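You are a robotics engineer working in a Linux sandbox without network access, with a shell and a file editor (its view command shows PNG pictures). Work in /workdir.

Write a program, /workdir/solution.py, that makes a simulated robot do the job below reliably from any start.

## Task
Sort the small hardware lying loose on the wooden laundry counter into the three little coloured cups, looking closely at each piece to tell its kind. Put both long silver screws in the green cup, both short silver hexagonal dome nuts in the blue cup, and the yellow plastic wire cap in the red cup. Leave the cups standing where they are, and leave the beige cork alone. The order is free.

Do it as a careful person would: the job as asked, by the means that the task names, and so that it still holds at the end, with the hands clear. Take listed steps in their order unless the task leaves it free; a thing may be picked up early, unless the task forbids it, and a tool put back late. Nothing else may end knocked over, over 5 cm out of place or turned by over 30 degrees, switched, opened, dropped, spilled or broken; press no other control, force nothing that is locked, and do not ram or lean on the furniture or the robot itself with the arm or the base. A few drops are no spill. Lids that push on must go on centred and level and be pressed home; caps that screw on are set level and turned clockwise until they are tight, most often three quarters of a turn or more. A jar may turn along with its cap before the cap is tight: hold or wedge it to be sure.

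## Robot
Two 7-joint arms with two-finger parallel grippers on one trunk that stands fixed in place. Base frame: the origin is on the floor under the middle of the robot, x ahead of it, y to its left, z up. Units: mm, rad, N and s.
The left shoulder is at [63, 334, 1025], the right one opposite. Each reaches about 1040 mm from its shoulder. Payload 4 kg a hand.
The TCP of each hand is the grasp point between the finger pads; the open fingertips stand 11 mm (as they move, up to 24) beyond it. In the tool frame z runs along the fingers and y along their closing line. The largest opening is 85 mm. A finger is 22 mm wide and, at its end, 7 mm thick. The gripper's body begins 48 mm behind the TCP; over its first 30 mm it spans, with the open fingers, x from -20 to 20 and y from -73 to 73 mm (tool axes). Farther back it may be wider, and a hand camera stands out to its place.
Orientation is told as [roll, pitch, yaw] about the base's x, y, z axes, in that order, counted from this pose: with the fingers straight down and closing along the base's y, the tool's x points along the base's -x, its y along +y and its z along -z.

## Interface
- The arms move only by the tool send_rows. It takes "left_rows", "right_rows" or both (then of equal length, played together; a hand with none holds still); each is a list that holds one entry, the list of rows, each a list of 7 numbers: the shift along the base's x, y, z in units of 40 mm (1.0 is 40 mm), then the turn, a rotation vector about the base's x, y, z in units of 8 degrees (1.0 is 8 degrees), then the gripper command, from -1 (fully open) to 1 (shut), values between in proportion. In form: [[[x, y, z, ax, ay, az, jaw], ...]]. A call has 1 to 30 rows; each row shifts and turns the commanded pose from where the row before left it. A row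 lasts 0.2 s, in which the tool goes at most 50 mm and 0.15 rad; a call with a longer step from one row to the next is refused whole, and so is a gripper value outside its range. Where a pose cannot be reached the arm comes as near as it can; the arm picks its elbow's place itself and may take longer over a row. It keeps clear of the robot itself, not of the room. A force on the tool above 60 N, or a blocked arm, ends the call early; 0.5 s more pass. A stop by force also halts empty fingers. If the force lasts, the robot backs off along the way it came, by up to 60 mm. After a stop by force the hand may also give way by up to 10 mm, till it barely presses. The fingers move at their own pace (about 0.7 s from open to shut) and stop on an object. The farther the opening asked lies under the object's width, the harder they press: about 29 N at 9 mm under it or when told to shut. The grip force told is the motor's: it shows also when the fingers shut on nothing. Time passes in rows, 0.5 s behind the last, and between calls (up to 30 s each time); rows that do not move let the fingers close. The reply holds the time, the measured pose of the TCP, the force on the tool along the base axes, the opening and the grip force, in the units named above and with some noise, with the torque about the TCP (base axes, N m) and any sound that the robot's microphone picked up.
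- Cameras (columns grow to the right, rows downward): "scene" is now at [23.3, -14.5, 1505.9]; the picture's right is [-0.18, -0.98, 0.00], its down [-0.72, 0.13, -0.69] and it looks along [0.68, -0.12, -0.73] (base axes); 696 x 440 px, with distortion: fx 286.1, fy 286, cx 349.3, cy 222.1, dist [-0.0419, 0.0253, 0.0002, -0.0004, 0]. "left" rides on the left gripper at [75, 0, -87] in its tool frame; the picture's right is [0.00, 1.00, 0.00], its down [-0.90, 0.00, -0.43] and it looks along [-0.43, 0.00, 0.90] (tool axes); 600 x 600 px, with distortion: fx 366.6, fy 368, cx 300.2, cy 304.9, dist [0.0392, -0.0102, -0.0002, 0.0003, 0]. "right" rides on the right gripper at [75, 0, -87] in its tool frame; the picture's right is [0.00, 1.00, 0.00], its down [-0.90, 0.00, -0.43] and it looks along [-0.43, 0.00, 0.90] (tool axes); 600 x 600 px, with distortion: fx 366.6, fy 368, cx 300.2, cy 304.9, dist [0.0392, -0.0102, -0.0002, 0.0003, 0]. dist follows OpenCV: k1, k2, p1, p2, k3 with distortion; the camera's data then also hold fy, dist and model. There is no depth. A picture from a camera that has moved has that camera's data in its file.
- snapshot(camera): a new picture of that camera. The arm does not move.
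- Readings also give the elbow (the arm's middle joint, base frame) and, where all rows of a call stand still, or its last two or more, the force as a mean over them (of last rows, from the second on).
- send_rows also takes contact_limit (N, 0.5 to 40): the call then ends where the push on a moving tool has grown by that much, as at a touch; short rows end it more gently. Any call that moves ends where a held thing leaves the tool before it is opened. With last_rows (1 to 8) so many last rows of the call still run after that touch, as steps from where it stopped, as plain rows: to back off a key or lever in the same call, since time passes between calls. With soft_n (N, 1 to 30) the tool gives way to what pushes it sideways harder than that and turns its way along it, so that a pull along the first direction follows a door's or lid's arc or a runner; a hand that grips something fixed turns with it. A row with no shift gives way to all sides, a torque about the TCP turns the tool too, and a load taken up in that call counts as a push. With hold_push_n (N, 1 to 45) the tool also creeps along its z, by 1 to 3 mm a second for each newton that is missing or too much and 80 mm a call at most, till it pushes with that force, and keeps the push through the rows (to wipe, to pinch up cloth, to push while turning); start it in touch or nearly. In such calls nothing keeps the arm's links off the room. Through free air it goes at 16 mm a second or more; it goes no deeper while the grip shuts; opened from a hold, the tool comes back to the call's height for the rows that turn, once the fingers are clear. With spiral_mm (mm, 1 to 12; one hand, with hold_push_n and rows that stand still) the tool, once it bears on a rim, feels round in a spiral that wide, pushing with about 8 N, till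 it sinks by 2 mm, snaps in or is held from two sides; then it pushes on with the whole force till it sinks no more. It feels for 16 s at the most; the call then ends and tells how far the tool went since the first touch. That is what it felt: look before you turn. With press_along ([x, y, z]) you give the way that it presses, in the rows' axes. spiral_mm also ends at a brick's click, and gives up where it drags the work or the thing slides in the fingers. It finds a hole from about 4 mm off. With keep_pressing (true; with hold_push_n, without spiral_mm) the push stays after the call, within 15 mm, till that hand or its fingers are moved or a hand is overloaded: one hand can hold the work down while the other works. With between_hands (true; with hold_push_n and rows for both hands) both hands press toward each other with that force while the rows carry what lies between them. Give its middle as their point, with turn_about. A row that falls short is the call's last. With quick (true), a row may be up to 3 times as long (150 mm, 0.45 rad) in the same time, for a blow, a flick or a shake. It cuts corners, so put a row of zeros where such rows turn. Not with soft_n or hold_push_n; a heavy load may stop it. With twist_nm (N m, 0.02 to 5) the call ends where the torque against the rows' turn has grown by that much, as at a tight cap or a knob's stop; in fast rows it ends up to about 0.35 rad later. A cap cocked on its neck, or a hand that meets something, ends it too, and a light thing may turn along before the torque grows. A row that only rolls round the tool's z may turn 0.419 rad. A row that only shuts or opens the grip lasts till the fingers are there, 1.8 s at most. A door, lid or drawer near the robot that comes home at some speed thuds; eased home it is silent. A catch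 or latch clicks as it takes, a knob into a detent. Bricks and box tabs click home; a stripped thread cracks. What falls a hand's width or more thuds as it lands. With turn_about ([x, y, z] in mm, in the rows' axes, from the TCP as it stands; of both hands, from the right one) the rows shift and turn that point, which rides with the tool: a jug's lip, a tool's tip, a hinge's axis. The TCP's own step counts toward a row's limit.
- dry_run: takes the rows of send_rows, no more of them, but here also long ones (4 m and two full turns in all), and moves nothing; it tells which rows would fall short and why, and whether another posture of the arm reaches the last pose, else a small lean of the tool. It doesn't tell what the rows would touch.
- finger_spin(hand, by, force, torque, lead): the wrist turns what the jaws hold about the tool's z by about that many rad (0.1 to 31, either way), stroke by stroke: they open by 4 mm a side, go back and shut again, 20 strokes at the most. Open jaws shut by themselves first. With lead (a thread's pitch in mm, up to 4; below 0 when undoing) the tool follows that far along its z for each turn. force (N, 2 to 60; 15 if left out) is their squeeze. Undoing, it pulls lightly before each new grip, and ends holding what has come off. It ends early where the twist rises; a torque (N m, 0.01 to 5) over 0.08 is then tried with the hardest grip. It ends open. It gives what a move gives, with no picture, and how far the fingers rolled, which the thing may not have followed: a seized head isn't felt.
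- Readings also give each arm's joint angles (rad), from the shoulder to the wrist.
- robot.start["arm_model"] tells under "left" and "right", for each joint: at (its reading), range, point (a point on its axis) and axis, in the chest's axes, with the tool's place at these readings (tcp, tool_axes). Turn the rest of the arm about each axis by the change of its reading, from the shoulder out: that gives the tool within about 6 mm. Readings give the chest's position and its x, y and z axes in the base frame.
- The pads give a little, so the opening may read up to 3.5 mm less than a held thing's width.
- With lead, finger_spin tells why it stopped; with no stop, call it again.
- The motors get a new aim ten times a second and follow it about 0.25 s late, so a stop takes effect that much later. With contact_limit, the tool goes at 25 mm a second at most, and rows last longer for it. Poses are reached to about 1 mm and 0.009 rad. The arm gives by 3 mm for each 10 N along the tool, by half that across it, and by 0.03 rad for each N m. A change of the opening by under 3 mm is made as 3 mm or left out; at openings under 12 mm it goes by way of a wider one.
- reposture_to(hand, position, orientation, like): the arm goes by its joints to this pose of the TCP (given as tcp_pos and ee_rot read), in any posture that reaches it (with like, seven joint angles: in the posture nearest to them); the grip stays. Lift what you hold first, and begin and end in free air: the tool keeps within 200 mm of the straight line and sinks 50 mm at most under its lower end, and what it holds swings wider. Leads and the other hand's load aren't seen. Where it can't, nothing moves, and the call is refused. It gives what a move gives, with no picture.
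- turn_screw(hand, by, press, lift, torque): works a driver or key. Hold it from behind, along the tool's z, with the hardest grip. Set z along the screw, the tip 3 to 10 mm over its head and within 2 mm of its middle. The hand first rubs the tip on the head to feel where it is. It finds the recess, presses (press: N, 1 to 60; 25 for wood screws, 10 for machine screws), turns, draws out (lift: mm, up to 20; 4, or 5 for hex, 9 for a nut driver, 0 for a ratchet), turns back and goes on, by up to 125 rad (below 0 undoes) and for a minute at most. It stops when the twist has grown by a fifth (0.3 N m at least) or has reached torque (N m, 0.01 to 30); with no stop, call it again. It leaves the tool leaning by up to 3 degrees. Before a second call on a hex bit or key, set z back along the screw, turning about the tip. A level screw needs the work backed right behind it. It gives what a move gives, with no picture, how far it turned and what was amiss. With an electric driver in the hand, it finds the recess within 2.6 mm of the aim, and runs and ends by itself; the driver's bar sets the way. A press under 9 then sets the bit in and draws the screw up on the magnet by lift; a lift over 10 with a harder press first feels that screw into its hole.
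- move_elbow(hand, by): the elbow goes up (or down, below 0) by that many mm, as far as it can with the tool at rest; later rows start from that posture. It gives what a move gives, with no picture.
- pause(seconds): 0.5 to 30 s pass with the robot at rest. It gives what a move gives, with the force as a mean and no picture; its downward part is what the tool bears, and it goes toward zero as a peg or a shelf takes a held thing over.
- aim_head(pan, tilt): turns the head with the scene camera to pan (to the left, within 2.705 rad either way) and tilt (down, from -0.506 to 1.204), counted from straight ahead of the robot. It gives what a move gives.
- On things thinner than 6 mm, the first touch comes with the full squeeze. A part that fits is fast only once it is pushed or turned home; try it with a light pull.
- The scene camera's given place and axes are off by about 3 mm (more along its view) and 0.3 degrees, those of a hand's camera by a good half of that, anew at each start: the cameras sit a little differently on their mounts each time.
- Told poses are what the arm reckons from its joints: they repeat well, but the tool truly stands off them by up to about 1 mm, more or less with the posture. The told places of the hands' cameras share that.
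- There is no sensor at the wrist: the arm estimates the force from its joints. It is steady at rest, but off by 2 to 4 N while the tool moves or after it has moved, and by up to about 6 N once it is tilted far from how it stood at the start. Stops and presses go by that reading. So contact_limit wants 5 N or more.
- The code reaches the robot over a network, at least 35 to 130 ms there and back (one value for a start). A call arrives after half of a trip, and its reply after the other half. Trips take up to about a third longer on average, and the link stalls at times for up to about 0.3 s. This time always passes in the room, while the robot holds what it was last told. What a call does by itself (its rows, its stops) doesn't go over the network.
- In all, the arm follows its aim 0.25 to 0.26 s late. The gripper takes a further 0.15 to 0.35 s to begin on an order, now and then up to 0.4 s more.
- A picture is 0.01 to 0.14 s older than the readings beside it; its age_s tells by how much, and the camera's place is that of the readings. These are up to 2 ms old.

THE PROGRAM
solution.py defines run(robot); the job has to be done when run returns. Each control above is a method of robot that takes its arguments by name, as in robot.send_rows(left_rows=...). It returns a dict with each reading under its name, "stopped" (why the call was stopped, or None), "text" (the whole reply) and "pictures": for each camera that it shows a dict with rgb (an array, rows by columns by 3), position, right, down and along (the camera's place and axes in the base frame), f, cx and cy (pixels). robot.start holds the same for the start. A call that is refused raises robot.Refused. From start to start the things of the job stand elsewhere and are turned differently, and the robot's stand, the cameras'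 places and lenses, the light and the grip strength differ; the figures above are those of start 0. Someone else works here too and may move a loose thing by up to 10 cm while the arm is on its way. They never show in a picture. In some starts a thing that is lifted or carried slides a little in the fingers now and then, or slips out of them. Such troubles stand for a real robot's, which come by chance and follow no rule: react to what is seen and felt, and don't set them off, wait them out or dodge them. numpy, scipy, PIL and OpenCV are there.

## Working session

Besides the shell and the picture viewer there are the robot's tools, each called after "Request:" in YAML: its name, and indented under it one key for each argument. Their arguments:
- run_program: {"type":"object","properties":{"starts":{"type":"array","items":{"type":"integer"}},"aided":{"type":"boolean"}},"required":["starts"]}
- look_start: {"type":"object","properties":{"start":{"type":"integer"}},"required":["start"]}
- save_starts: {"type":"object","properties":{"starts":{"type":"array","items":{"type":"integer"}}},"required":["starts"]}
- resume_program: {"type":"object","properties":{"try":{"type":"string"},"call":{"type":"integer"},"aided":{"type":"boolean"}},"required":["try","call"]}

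Start 0 reads:
clock: 0.0
left_tcp_pos: [369.5, 66.6, 1176.9]
left_ee_rot: [0.0, 0.001, -0.002]
left_force: [0.0, 0.0, 0.0]
left_moment: [0.0, 0.0, 0.0]
left_gripper_width: 85.1
left_grip_force: 0.0
left_joint angles: [0.607, 0.237, -0.134, 1.168, 0.031, 1.74, 2.412]
left_elbow: [144.1, 278.0, 1434.1]
right_tcp_pos: [402.0, -223.7, 1123.0]
right_ee_rot: [0.001, -0.003, 0.0]
right_force: [0.0, 0.0, 0.0]
right_moment: [0.0, 0.0, 0.0]
right_gripper_width: 85.1
right_grip_force: 0.1
right_joint angles: [-0.695, 0.36, -1.405, 1.478, 0.356, 1.597, 2.452]
right_elbow: [162.1, -429.0, 1421.0]
chest position: [-0.0, 0.1, 1024.7]
chest axes: [[1.0, 0.0004, 0.0], [-0.0004, 1.0, 0.0], [0.0, 0.0, 1.0]]
head pan, tilt: [-0.182, 0.813]
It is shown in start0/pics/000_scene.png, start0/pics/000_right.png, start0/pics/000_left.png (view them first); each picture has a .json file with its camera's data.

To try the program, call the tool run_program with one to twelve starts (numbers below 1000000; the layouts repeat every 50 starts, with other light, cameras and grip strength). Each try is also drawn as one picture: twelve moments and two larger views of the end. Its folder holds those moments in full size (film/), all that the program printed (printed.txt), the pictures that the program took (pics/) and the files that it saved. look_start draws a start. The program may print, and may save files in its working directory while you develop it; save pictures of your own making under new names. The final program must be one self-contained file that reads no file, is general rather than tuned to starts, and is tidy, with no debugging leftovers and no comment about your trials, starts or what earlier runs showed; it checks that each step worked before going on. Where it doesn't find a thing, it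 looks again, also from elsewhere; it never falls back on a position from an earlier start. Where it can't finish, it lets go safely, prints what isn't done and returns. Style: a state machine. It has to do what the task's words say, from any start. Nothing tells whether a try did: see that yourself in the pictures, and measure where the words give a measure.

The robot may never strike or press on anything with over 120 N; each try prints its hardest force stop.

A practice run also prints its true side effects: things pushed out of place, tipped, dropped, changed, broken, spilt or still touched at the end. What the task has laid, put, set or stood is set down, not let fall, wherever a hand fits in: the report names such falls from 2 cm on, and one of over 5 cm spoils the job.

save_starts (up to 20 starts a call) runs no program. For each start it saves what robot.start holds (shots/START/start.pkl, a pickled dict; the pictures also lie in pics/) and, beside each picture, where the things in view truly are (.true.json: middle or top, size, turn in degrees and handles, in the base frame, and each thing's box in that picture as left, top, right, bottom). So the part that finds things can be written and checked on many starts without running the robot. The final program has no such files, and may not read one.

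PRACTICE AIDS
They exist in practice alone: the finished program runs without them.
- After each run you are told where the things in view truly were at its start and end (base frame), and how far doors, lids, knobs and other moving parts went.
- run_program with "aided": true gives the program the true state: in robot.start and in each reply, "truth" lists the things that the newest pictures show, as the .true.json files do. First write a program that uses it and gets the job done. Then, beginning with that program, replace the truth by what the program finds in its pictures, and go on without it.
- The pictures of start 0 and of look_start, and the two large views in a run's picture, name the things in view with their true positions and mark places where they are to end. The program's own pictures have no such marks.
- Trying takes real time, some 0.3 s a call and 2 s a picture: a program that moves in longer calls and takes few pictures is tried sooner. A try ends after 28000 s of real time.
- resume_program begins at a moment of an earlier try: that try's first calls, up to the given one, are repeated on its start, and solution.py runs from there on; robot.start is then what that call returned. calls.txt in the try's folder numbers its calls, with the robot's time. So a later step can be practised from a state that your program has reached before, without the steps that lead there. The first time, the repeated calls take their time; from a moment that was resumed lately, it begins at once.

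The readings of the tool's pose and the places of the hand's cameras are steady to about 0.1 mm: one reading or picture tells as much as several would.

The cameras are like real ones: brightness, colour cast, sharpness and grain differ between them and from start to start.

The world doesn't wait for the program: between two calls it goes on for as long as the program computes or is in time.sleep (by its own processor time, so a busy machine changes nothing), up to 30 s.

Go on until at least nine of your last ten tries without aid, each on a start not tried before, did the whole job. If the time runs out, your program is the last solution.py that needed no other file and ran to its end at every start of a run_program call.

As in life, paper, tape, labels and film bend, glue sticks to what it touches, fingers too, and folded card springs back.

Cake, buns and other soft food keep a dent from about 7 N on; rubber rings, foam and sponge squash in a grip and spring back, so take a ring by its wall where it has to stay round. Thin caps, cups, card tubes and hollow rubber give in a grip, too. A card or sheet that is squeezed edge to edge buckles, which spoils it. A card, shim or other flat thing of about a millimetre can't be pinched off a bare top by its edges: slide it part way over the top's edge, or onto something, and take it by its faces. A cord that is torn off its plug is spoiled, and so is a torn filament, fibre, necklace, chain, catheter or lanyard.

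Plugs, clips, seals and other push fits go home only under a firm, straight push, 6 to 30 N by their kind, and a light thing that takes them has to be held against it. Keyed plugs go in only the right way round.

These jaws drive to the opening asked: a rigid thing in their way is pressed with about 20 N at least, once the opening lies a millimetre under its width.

```bash
cd /workdir; ls -laR . | head -50; cat start0/pics/*.json; nproc; python3 -c "import cv2, sys; print(cv2.__version__, sys.version)"
```

```text
.:
total 16
drwxr-xr-x  4 agent agent 4096 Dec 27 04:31 .
drwxr-xr-x 22 root  root  4096 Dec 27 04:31 ..
drwxr-xr-x  2 agent agent 4096 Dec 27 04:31 pics
drwxr-xr-x  3 agent agent 4096 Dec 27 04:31 start0

./pics:
total 8
drwxr-xr-x 2 agent agent 4096 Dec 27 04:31 .
drwxr-xr-x 4 agent agent 4096 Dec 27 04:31 ..

./start0:
total 12
drwxr-xr-x 3 agent agent 4096 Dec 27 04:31 .
drwxr-xr-x 4 agent agent 4096 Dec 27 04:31 ..
drwxr-xr-x 2 agent agent 4096 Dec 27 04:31 pics

./start0/pics:
total 1420
drwxr-xr-x 2 agent agent   4096 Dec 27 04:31 .
drwxr-xr-x 3 agent agent   4096 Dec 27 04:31 ..
-rw-r--r-- 1 agent agent    272 Jan  1  1970 000_left.json
-rw-r--r-- 1 agent agent 457664 Jan  1  1970 000_left.png
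-rw-r--r-- 1 agent agent    272 Jan  1  1970 000_right.json
-rw-r--r-- 1 agent agent 512646 Jan  1  1970 000_right.png
-rw-r--r-- 1 agent agent    275 Jan  1  1970 000_scene.json
-rw-r--r-- 1 agent agent 455362 Jan  1  1970 000_scene.png
{"position": [294.8, 66.9, 1264.1], "right": [0.0033, 1.0, 0.0006], "down": [0.9031, -0.0032, 0.4295], "along": [0.4295, -0.0009, -0.9031], "f": 366.6, "cx": 300.2, "cy": 304.9, "fy": 368.0, "dist": [0.0392, -0.0102, -0.0002, 0.0003, 0], "model": "radial", "age_s": 0.105}{"position": [326.6, -224.1, 1210.0], "right": [0.0014, 1.0, 0.0016], "down": [0.9008, -0.002, 0.4342], "along": [0.4342, 0.0008, -0.9008], "f": 366.6, "cx": 300.2, "cy": 304.9, "fy": 368.0, "dist": [0.0392, -0.0102, -0.0002, 0.0003, 0], "model": "radial", "age_s": 0.083}{"position": [23.3, -14.5, 1505.9], "right": [-0.1798, -0.9837, 0.0], "down": [-0.7152, 0.1308, -0.6866], "along": [0.6754, -0.1235, -0.7271], "f": 286.1, "cx": 349.3, "cy": 222.1, "fy": 286.0, "dist": [-0.0419, 0.0253, 0.0002, -0.0004, 0], "model": "radial", "age_s": 0.076}2
4.12.0 3.13.15 (main, Aug  5 2026, 12:25:43) [GCC 15.3.0]
```

View /workdir/start0/pics/000_scene.png

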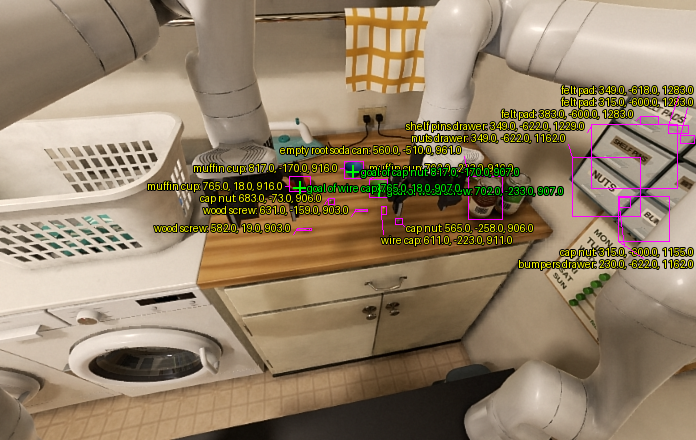

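View /workdir/start0/pics/000_right.png

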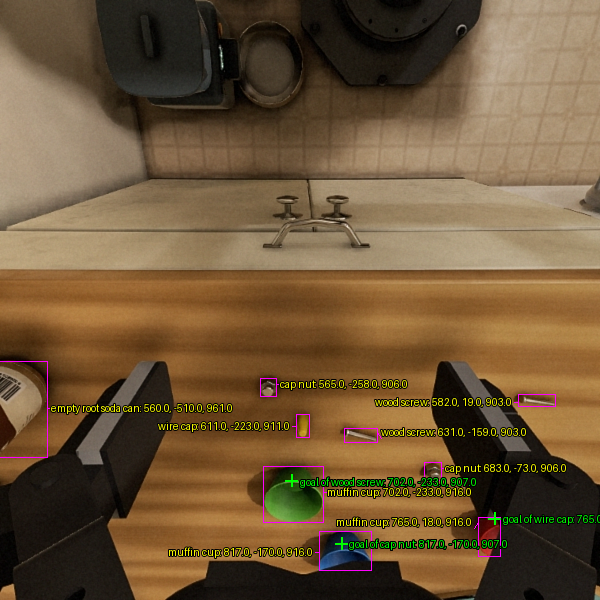

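View /workdir/start0/pics/000_left.png

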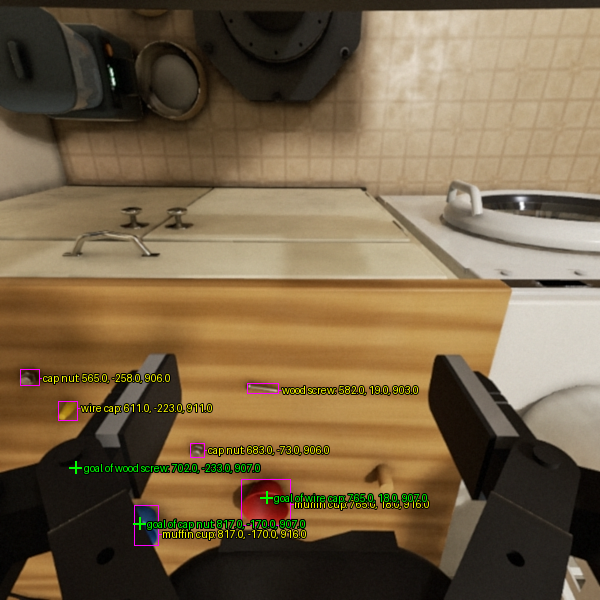

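Request:
save_starts:
  starts: [0,1,2,3,4,5,6,7,8,9,10,11,12,13,14,15,16,17,18,19]

```text
shots/0: start.pkl, pics/000_scene.true.json, pics/000_right.true.json, pics/000_left.true.json
shots/1: start.pkl, pics/000_scene.true.json, pics/000_right.true.json, pics/000_left.true.json
shots/2: start.pkl, pics/000_scene.true.json, pics/000_right.true.json, pics/000_left.true.json
shots/3: start.pkl, pics/000_scene.true.json, pics/000_right.true.json, pics/000_left.true.json
shots/4: start.pkl, pics/000_scene.true.json, pics/000_right.true.json, pics/000_left.true.json
shots/5: start.pkl, pics/000_scene.true.json, pics/000_right.true.json, pics/000_left.true.json
shots/6: start.pkl, pics/000_scene.true.json, pics/000_right.true.json, pics/000_left.true.json
shots/7: start.pkl, pics/000_scene.true.json, pics/000_right.true.json, pics/000_left.true.json
shots/8: start.pkl, pics/000_scene.true.json, pics/000_right.true.json, pics/000_left.true.json
shots/9: start.pkl, pics/000_scene.true.json, pics/000_right.true.json, pics/000_left.true.json
shots/10: start.pkl, pics/000_scene.true.json, pics/000_right.true.json, pics/000_left.true.json
shots/11: start.pkl, pics/000_scene.true.json, pics/000_right.true.json, pics/000_left.true.json
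shots/12: start.pkl, pics/000_scene.true.json, pics/000_right.true.json, pics/000_left.true.json
shots/13: start.pkl, pics/000_scene.true.json, pics/000_right.true.json, pics/000_left.true.json
shots/14: start.pkl, pics/000_scene.true.json, pics/000_right.true.json, pics/000_left.true.json
shots/15: start.pkl, pics/000_scene.true.json, pics/000_right.true.json, pics/000_left.true.json
shots/16: start.pkl, pics/000_scene.true.json, pics/000_right.true.json, pics/000_left.true.json
shots/17: start.pkl, pics/000_scene.true.json, pics/000_right.true.json, pics/000_left.true.json
shots/18: start.pkl, pics/000_scene.true.json, pics/000_right.true.json, pics/000_left.true.json
shots/19: start.pkl, pics/000_scene.true.json, pics/000_right.true.json, pics/000_left.true.json
```

```bash
cd /workdir; ls -R shots/0; cat shots/0/pics/000_scene.true.json; echo; cat shots/0/pics/000_left.true.json; python3 -c "
import pickle
d=pickle.load(open('shots/0/start.pkl','rb'))
for k,v in d.items():
    if k=='pictures':
        for c,p in v.items(): print(c,{a:(b if a!='rgb' else b.shape) for a,b in p.items()})
    else: print(k,repr(v))
"
```

```text
shots/0:
pics
start.pkl

shots/0/pics:
000_left.json
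000_left.png
000_left.true.json
000_right.json
000_right.png
000_right.true.json
000_scene.json
000_scene.png
000_scene.true.json
{"time_s": 0.0, "things": [{"name": "wood screw", "centre": [631.0, -159.0, 903.0], "size": [9.0, 37.0, 9.0], "yaw": 159.0, "tilt": 4, "foot_top_z": [898.0, 909.0], "box": [355, 209, 367, 211]}, {"name": "muffin cup", "centre": [702.0, -233.0, 916.0], "size": [66.0, 57.0, 31.0], "yaw": -17.0, "tilt": 0, "foot_top_z": [900.0, 931.0], "box": [369, 179, 387, 197]}, {"name": "wood screw", "centre": [582.0, 19.0, 903.0], "size": [9.0, 37.0, 9.0], "yaw": 167.0, "tilt": 4, "foot_top_z": [898.0, 909.0], "box": [297, 228, 311, 230]}, {"name": "cap nut", "centre": [565.0, -258.0, 906.0], "size": [16.0, 18.0, 13.0], "yaw": -146.0, "tilt": 0, "foot_top_z": [900.0, 913.0], "box": [395, 218, 402, 224]}, {"name": "muffin cup", "centre": [817.0, -170.0, 916.0], "size": [66.0, 57.0, 31.0], "yaw": 142.0, "tilt": 0, "foot_top_z": [900.0, 931.0], "box": [344, 161, 363, 178]}, {"name": "cap nut", "centre": [683.0, -73.0, 906.0], "size": [16.0, 18.0, 13.0], "yaw": -150.0, "tilt": 0, "foot_top_z": [900.0, 913.0], "box": [328, 198, 334, 204]}, {"name": "wire cap", "centre": [611.0, -223.0, 911.0], "size": [14.0, 14.0, 22.0], "yaw": 112.0, "tilt": 0, "foot_top_z": [900.0, 922.0], "box": [381, 206, 386, 214]}, {"name": "muffin cup", "centre": [765.0, 18.0, 916.0], "size": [66.0, 57.0, 31.0], "yaw": 160.0, "tilt": 0, "foot_top_z": [900.0, 931.0], "box": [289, 176, 310, 191]}, {"name": "empty root soda can", "centre": [560.0, -510.0, 961.0], "size": [66.0, 66.0, 122.0], "yaw": 120.0, "tilt": 0, "foot_top_z": [900.0, 1022.0], "box": [468, 176, 502, 219]}, {"name": "cap nut", "centre": [315.0, -600.0, 1155.0], "size": [16.0, 18.0, 13.0], "yaw": -177.0, "tilt": 0, "foot_top_z":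 [1148.0, 1161.0], "box": [619, 197, 630, 207]}, {"name": "nuts drawer", "centre": [349.0, -622.0, 1162.0], "handles": [[349.0, -548.0, 1162.0]], "moves": "slides", "axis": [0.0, 1.0, 0.0], "now": 0.0, "shut_open": [0.0, 100.0], "box": [572, 157, 640, 216]}, {"name": "felt pad", "centre": [383.0, -600.0, 1283.0], "size": [24.0, 24.0, 4.0], "yaw": 178.0, "tilt": 0, "foot_top_z": [1281.0, 1285.0], "box": [640, 116, 658, 124]}, {"name": "shelf pins drawer", "centre": [349.0, -622.0, 1229.0], "handles": [[349.0, -548.0, 1229.0]], "moves": "slides", "axis": [0.0, 1.0, 0.0], "now": 0.0, "shut_open": [0.0, 100.0], "box": [591, 124, 677, 188]}, {"name": "felt pad", "centre": [315.0, -600.0, 1283.0], "size": [24.0, 24.0, 4.0], "yaw": 177.0, "tilt": 0, "foot_top_z": [1281.0, 1285.0], "box": [680, 135, 694, 143]}, {"name": "felt pad", "centre": [349.0, -618.0, 1283.0], "size": [24.0, 24.0, 4.0], "yaw": 179.0, "tilt": 0, "foot_top_z": [1281.0, 1285.0], "box": [668, 125, 688, 133]}, {"name": "bumpers drawer", "centre": [230.0, -622.0, 1162.0], "handles": [[230.0, -548.0, 1162.0]], "moves": "slides", "axis": [0.0, 1.0, 0.0], "now": 0.0, "shut_open": [0.0, 100.0], "box": [618, 196, 669, 241]}]}
{"time_s": 0.0, "things": [{"name": "wood screw", "centre": [631.0, -159.0, 903.0], "size": [9.0, 37.0, 9.0], "yaw": 159.0, "tilt": 4, "foot_top_z": [898.0, 909.0]}, {"name": "muffin cup", "centre": [702.0, -233.0, 916.0], "size": [66.0, 57.0, 31.0], "yaw": -17.0, "tilt": 0, "foot_top_z": [900.0, 931.0]}, {"name": "wood screw", "centre": [582.0, 19.0, 903.0], "size": [9.0, 37.0, 9.0], "yaw": 167.0, "tilt": 4, "foot_top_z": [898.0, 909.0], "box": [247, 383, 278, 393]}, {"name": "cap nut", "centre": [565.0, -258.0, 906.0], "size": [16.0, 18.0, 13.0], "yaw": -146.0, "tilt": 0, "foot_top_z": [900.0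, 913.0], "box": [20, 369, 39, 385]}, {"name": "muffin cup", "centre": [817.0, -170.0, 916.0], "size": [66.0, 57.0, 31.0], "yaw": 142.0, "tilt": 0, "foot_top_z": [900.0, 931.0], "box": [134, 505, 158, 545]}, {"name": "cap nut", "centre": [683.0, -73.0, 906.0], "size": [16.0, 18.0, 13.0], "yaw": -150.0, "tilt": 0, "foot_top_z": [900.0, 913.0], "box": [190, 443, 204, 457]}, {"name": "wire cap", "centre": [611.0, -223.0, 911.0], "size": [14.0, 14.0, 22.0], "yaw": 112.0, "tilt": 0, "foot_top_z": [900.0, 922.0], "box": [58, 401, 77, 420]}, {"name": "muffin cup", "centre": [765.0, 18.0, 916.0], "size": [66.0, 57.0, 31.0], "yaw": 160.0, "tilt": 0, "foot_top_z": [900.0, 931.0], "box": [241, 479, 290, 525]}, {"name": "empty root soda can", "centre": [560.0, -510.0, 961.0], "size": [66.0, 66.0, 122.0], "yaw": 120.0, "tilt": 0, "foot_top_z": [900.0, 1022.0]}, {"name": "cap nut", "centre": [315.0, -600.0, 1155.0], "size": [16.0, 18.0, 13.0], "yaw": -177.0, "tilt": 0, "foot_top_z": [1148.0, 1161.0]}, {"name": "nuts drawer", "centre": [349.0, -622.0, 1162.0], "handles": [[349.0, -548.0, 1162.0]], "moves": "slides", "axis": [0.0, 1.0, 0.0], "now": 0.0, "shut_open": [0.0, 100.0]}, {"name": "felt pad", "centre": [383.0, -600.0, 1283.0], "size": [24.0, 24.0, 4.0], "yaw": 178.0, "tilt": 0, "foot_top_z": [1281.0, 1285.0]}, {"name": "shelf pins drawer", "centre": [349.0, -622.0, 1229.0], "handles": [[349.0, -548.0, 1229.0]], "moves": "slides", "axis": [0.0, 1.0, 0.0], "now": 0.0, "shut_open": [0.0, 100.0]}, {"name": "felt pad", "centre": [315.0, -600.0, 1283.0], "size": [24.0, 24.0, 4.0], "yaw": 177.0, "tilt": 0, "foot_top_z": [1281.0, 1285.0]}, {"name": "felt pad", "centre": [349.0, -618.0, 1283.0], "size": [24.0, 24.0, 4.0], "yaw": 179.0, "tilt": 0, "foot_top_z": [1281.0, 1285.0]}, {"name":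 "bumpers drawer", "centre": [230.0, -622.0, 1162.0], "handles": [[230.0, -548.0, 1162.0]], "moves": "slides", "axis": [0.0, 1.0, 0.0], "now": 0.0, "shut_open": [0.0, 100.0]}]}stopped None
text 'clock: 0.0\nleft_tcp_pos: [369.5, 66.6, 1176.9]\nleft_ee_rot: [0.0, 0.001, -0.002]\nleft_force: [0.0, 0.0, 0.0]\nleft_moment: [0.0, 0.0, 0.0]\nleft_gripper_width: 85.1\nleft_grip_force: 0.0\nleft_joint angles: [0.607, 0.237, -0.134, 1.168, 0.031, 1.74, 2.412]\nleft_elbow: [144.1, 278.0, 1434.1]\nright_tcp_pos: [402.0, -223.7, 1123.0]\nright_ee_rot: [0.001, -0.003, 0.0]\nright_force: [0.0, 0.0, 0.0]\nright_moment: [0.0, 0.0, 0.0]\nright_gripper_width: 85.1\nright_grip_force: 0.1\nright_joint angles: [-0.695, 0.36, -1.405, 1.478, 0.356, 1.597, 2.452]\nright_elbow: [162.1, -429.0, 1421.0]\nchest position: [-0.0, 0.1, 1024.7]\nchest axes: [[1.0, 0.0004, 0.0], [-0.0004, 1.0, 0.0], [0.0, 0.0, 1.0]]\nhead pan, tilt: [-0.182, 0.813]'
clock 0.0
left_tcp_pos [369.5, 66.6, 1176.9]
left_ee_rot [0.0, 0.001, -0.002]
left_force [0.0, 0.0, 0.0]
left_moment [0.0, 0.0, 0.0]
left_gripper_width 85.1
left_grip_force 0.0
left_joint angles [0.607, 0.237, -0.134, 1.168, 0.031, 1.74, 2.412]
left_elbow [144.1, 278.0, 1434.1]
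right_tcp_pos [402.0, -223.7, 1123.0]
right_ee_rot [0.001, -0.003, 0.0]
right_force [0.0, 0.0, 0.0]
right_moment [0.0, 0.0, 0.0]
right_gripper_width 85.1
right_grip_force 0.1
right_joint angles [-0.695, 0.36, -1.405, 1.478, 0.356, 1.597, 2.452]
right_elbow [162.1, -429.0, 1421.0]
chest position [-0.0, 0.1, 1024.7]
chest axes [[1.0, 0.0004, 0.0], [-0.0004, 1.0, 0.0], [0.0, 0.0, 1.0]]
head pan, tilt [-0.182, 0.813]
scene {'position': array([  23.3,  -14.5, 1505.9]), 'right': array([-0.1798, -0.9837,  0.    ]), 'down': array([-0.7152,  0.1308, -0.6866]), 'along': array([ 0.6754, -0.1235, -0.7271]), 'f': 286.1, 'cx': 349.3, 'cy': 222.1, 'fy': 286.0, 'dist': array([-0.0419,  0.0253,  0.0002, -0.0004,  0.    ]), 'model': 'radial', 'age_s': 0.076, 'rgb': (440, 696, 3)}
right {'position': array([ 326.6, -224.1, 1210. ]), 'right': array([0.0014, 1.    , 0.0016]), 'down': array([ 0.9008, -0.002 ,  0.4342]), 'along': array([ 4.342e-01,  8.000e-04, -9.008e-01]), 'f': 366.6, 'cx': 300.2, 'cy': 304.9, 'fy': 368.0, 'dist': array([ 0.0392, -0.0102, -0.0002,  0.0003,  0.    ]), 'model': 'radial', 'age_s': 0.083, 'rgb': (600, 600, 3)}
left {'position': array([ 294.8,   66.9, 1264.1]), 'right': array([3.3e-03, 1.0e+00, 6.0e-04]), 'down': array([ 0.9031, -0.0032,  0.4295]), 'along': array([ 4.295e-01, -9.000e-04, -9.031e-01]), 'f': 366.6, 'cx': 300.2, 'cy': 304.9, 'fy': 368.0, 'dist': array([ 0.0392, -0.0102, -0.0002,  0.0003,  0.    ]), 'model': 'radial', 'age_s': 0.105, 'rgb': (600, 600, 3)}
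arm_model {'left': {'at': [0.60668, 0.23789, -0.13422, 1.16797, 0.03142, 1.73922, 2.41205], 'range': [[-3.05433, 3.05433], [-2.19911, 2.19911], [-3.05433, 3.05433], [0.03491, 2.53073], [-3.05433, 3.05433], [-2.04204, 2.04204], [-3.05433, 3.05433]], 'point': [[60.0, 330.0, -128.4], [63.1, 334.4, 0.0], [107.4, 311.4, 204.5], [143.9, 278.4, 409.1], [292.5, 136.3, 443.9], [370.1, 66.4, 461.5], [369.8, 66.4, 294.0]], 'axis': [[0.0, 0.0, -1.0], [0.5701, 0.8216, 0.0], [0.1937, -0.1344, 0.9718], [0.6718, 0.7401, -0.0315], [0.7337, -0.6589, 0.166], [0.6682, 0.744, -0.0005], [-0.0016, 0.0007, -1.0]], 'slides': [False, False, False, False, False, False, False], 'tcp': [369.5, 66.5, 152.0], 'tool_axes': [[-1.0, 0.0023, 0.0016], [0.0023, 1.0, 0.0007], [-0.0016, 0.0007, -1.0]]}, 'right': {'at': [-0.69412, 0.35919, -1.40534, 1.47742, 0.35535, 1.59628, 2.45184], 'range': [[-3.05433, 3.05433], [-2.19911, 2.19911], [-3.05433, 3.05433], [0.03491, 2.53073], [-3.05433, 3.05433], [-2.04204, 2.04204], [-3.05433, 3.05433]], 'point': [[60.0, -330.0, -128.4], [56.6, -334.1, 0.0], [109.3, -386.3, 197.0], [162.3, -429.1, 396.1], [319.2, -292.0, 404.5], [400.8, -224.5, 407.6], [401.4, -224.1, 240.2]], 'axis': [[0.0, 0.0, 1.0], [0.6397, 0.7687, 0.0], [-0.2702, 0.2248, -0.9362], [-0.6045, 0.7172, 0.3467], [-0.7713, -0.6358, -0.0296], [-0.636, 0.7717, -0.0011], [-0.0039, -0.0017, 1.0]], 'slides': [False, False, False, False, False, False, False], 'tcp': [401.9, -223.8, 98.1], 'tool_axes': [[-1.0, 0.0004, -0.0039], [0.0004, 1.0, 0.0017], [0.0039, 0.0017, -1.0]]}}
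```

Request:
save_starts:
  starts: [20,21,22,23,24,25,26,27,28,29]

```text
shots/20: start.pkl, pics/000_scene.true.json, pics/000_right.true.json, pics/000_left.true.json
shots/21: start.pkl, pics/000_scene.true.json, pics/000_right.true.json, pics/000_left.true.json
shots/22: start.pkl, pics/000_scene.true.json, pics/000_right.true.json, pics/000_left.true.json
shots/23: start.pkl, pics/000_scene.true.json, pics/000_right.true.json, pics/000_left.true.json
shots/24: start.pkl, pics/000_scene.true.json, pics/000_right.true.json, pics/000_left.true.json
shots/25: start.pkl, pics/000_scene.true.json, pics/000_right.true.json, pics/000_left.true.json
shots/26: start.pkl, pics/000_scene.true.json, pics/000_right.true.json, pics/000_left.true.json
shots/27: start.pkl, pics/000_scene.true.json, pics/000_right.true.json, pics/000_left.true.json
shots/28: start.pkl, pics/000_scene.true.json, pics/000_right.true.json, pics/000_left.true.json
shots/29: start.pkl, pics/000_scene.true.json, pics/000_right.true.json, pics/000_left.true.json
```

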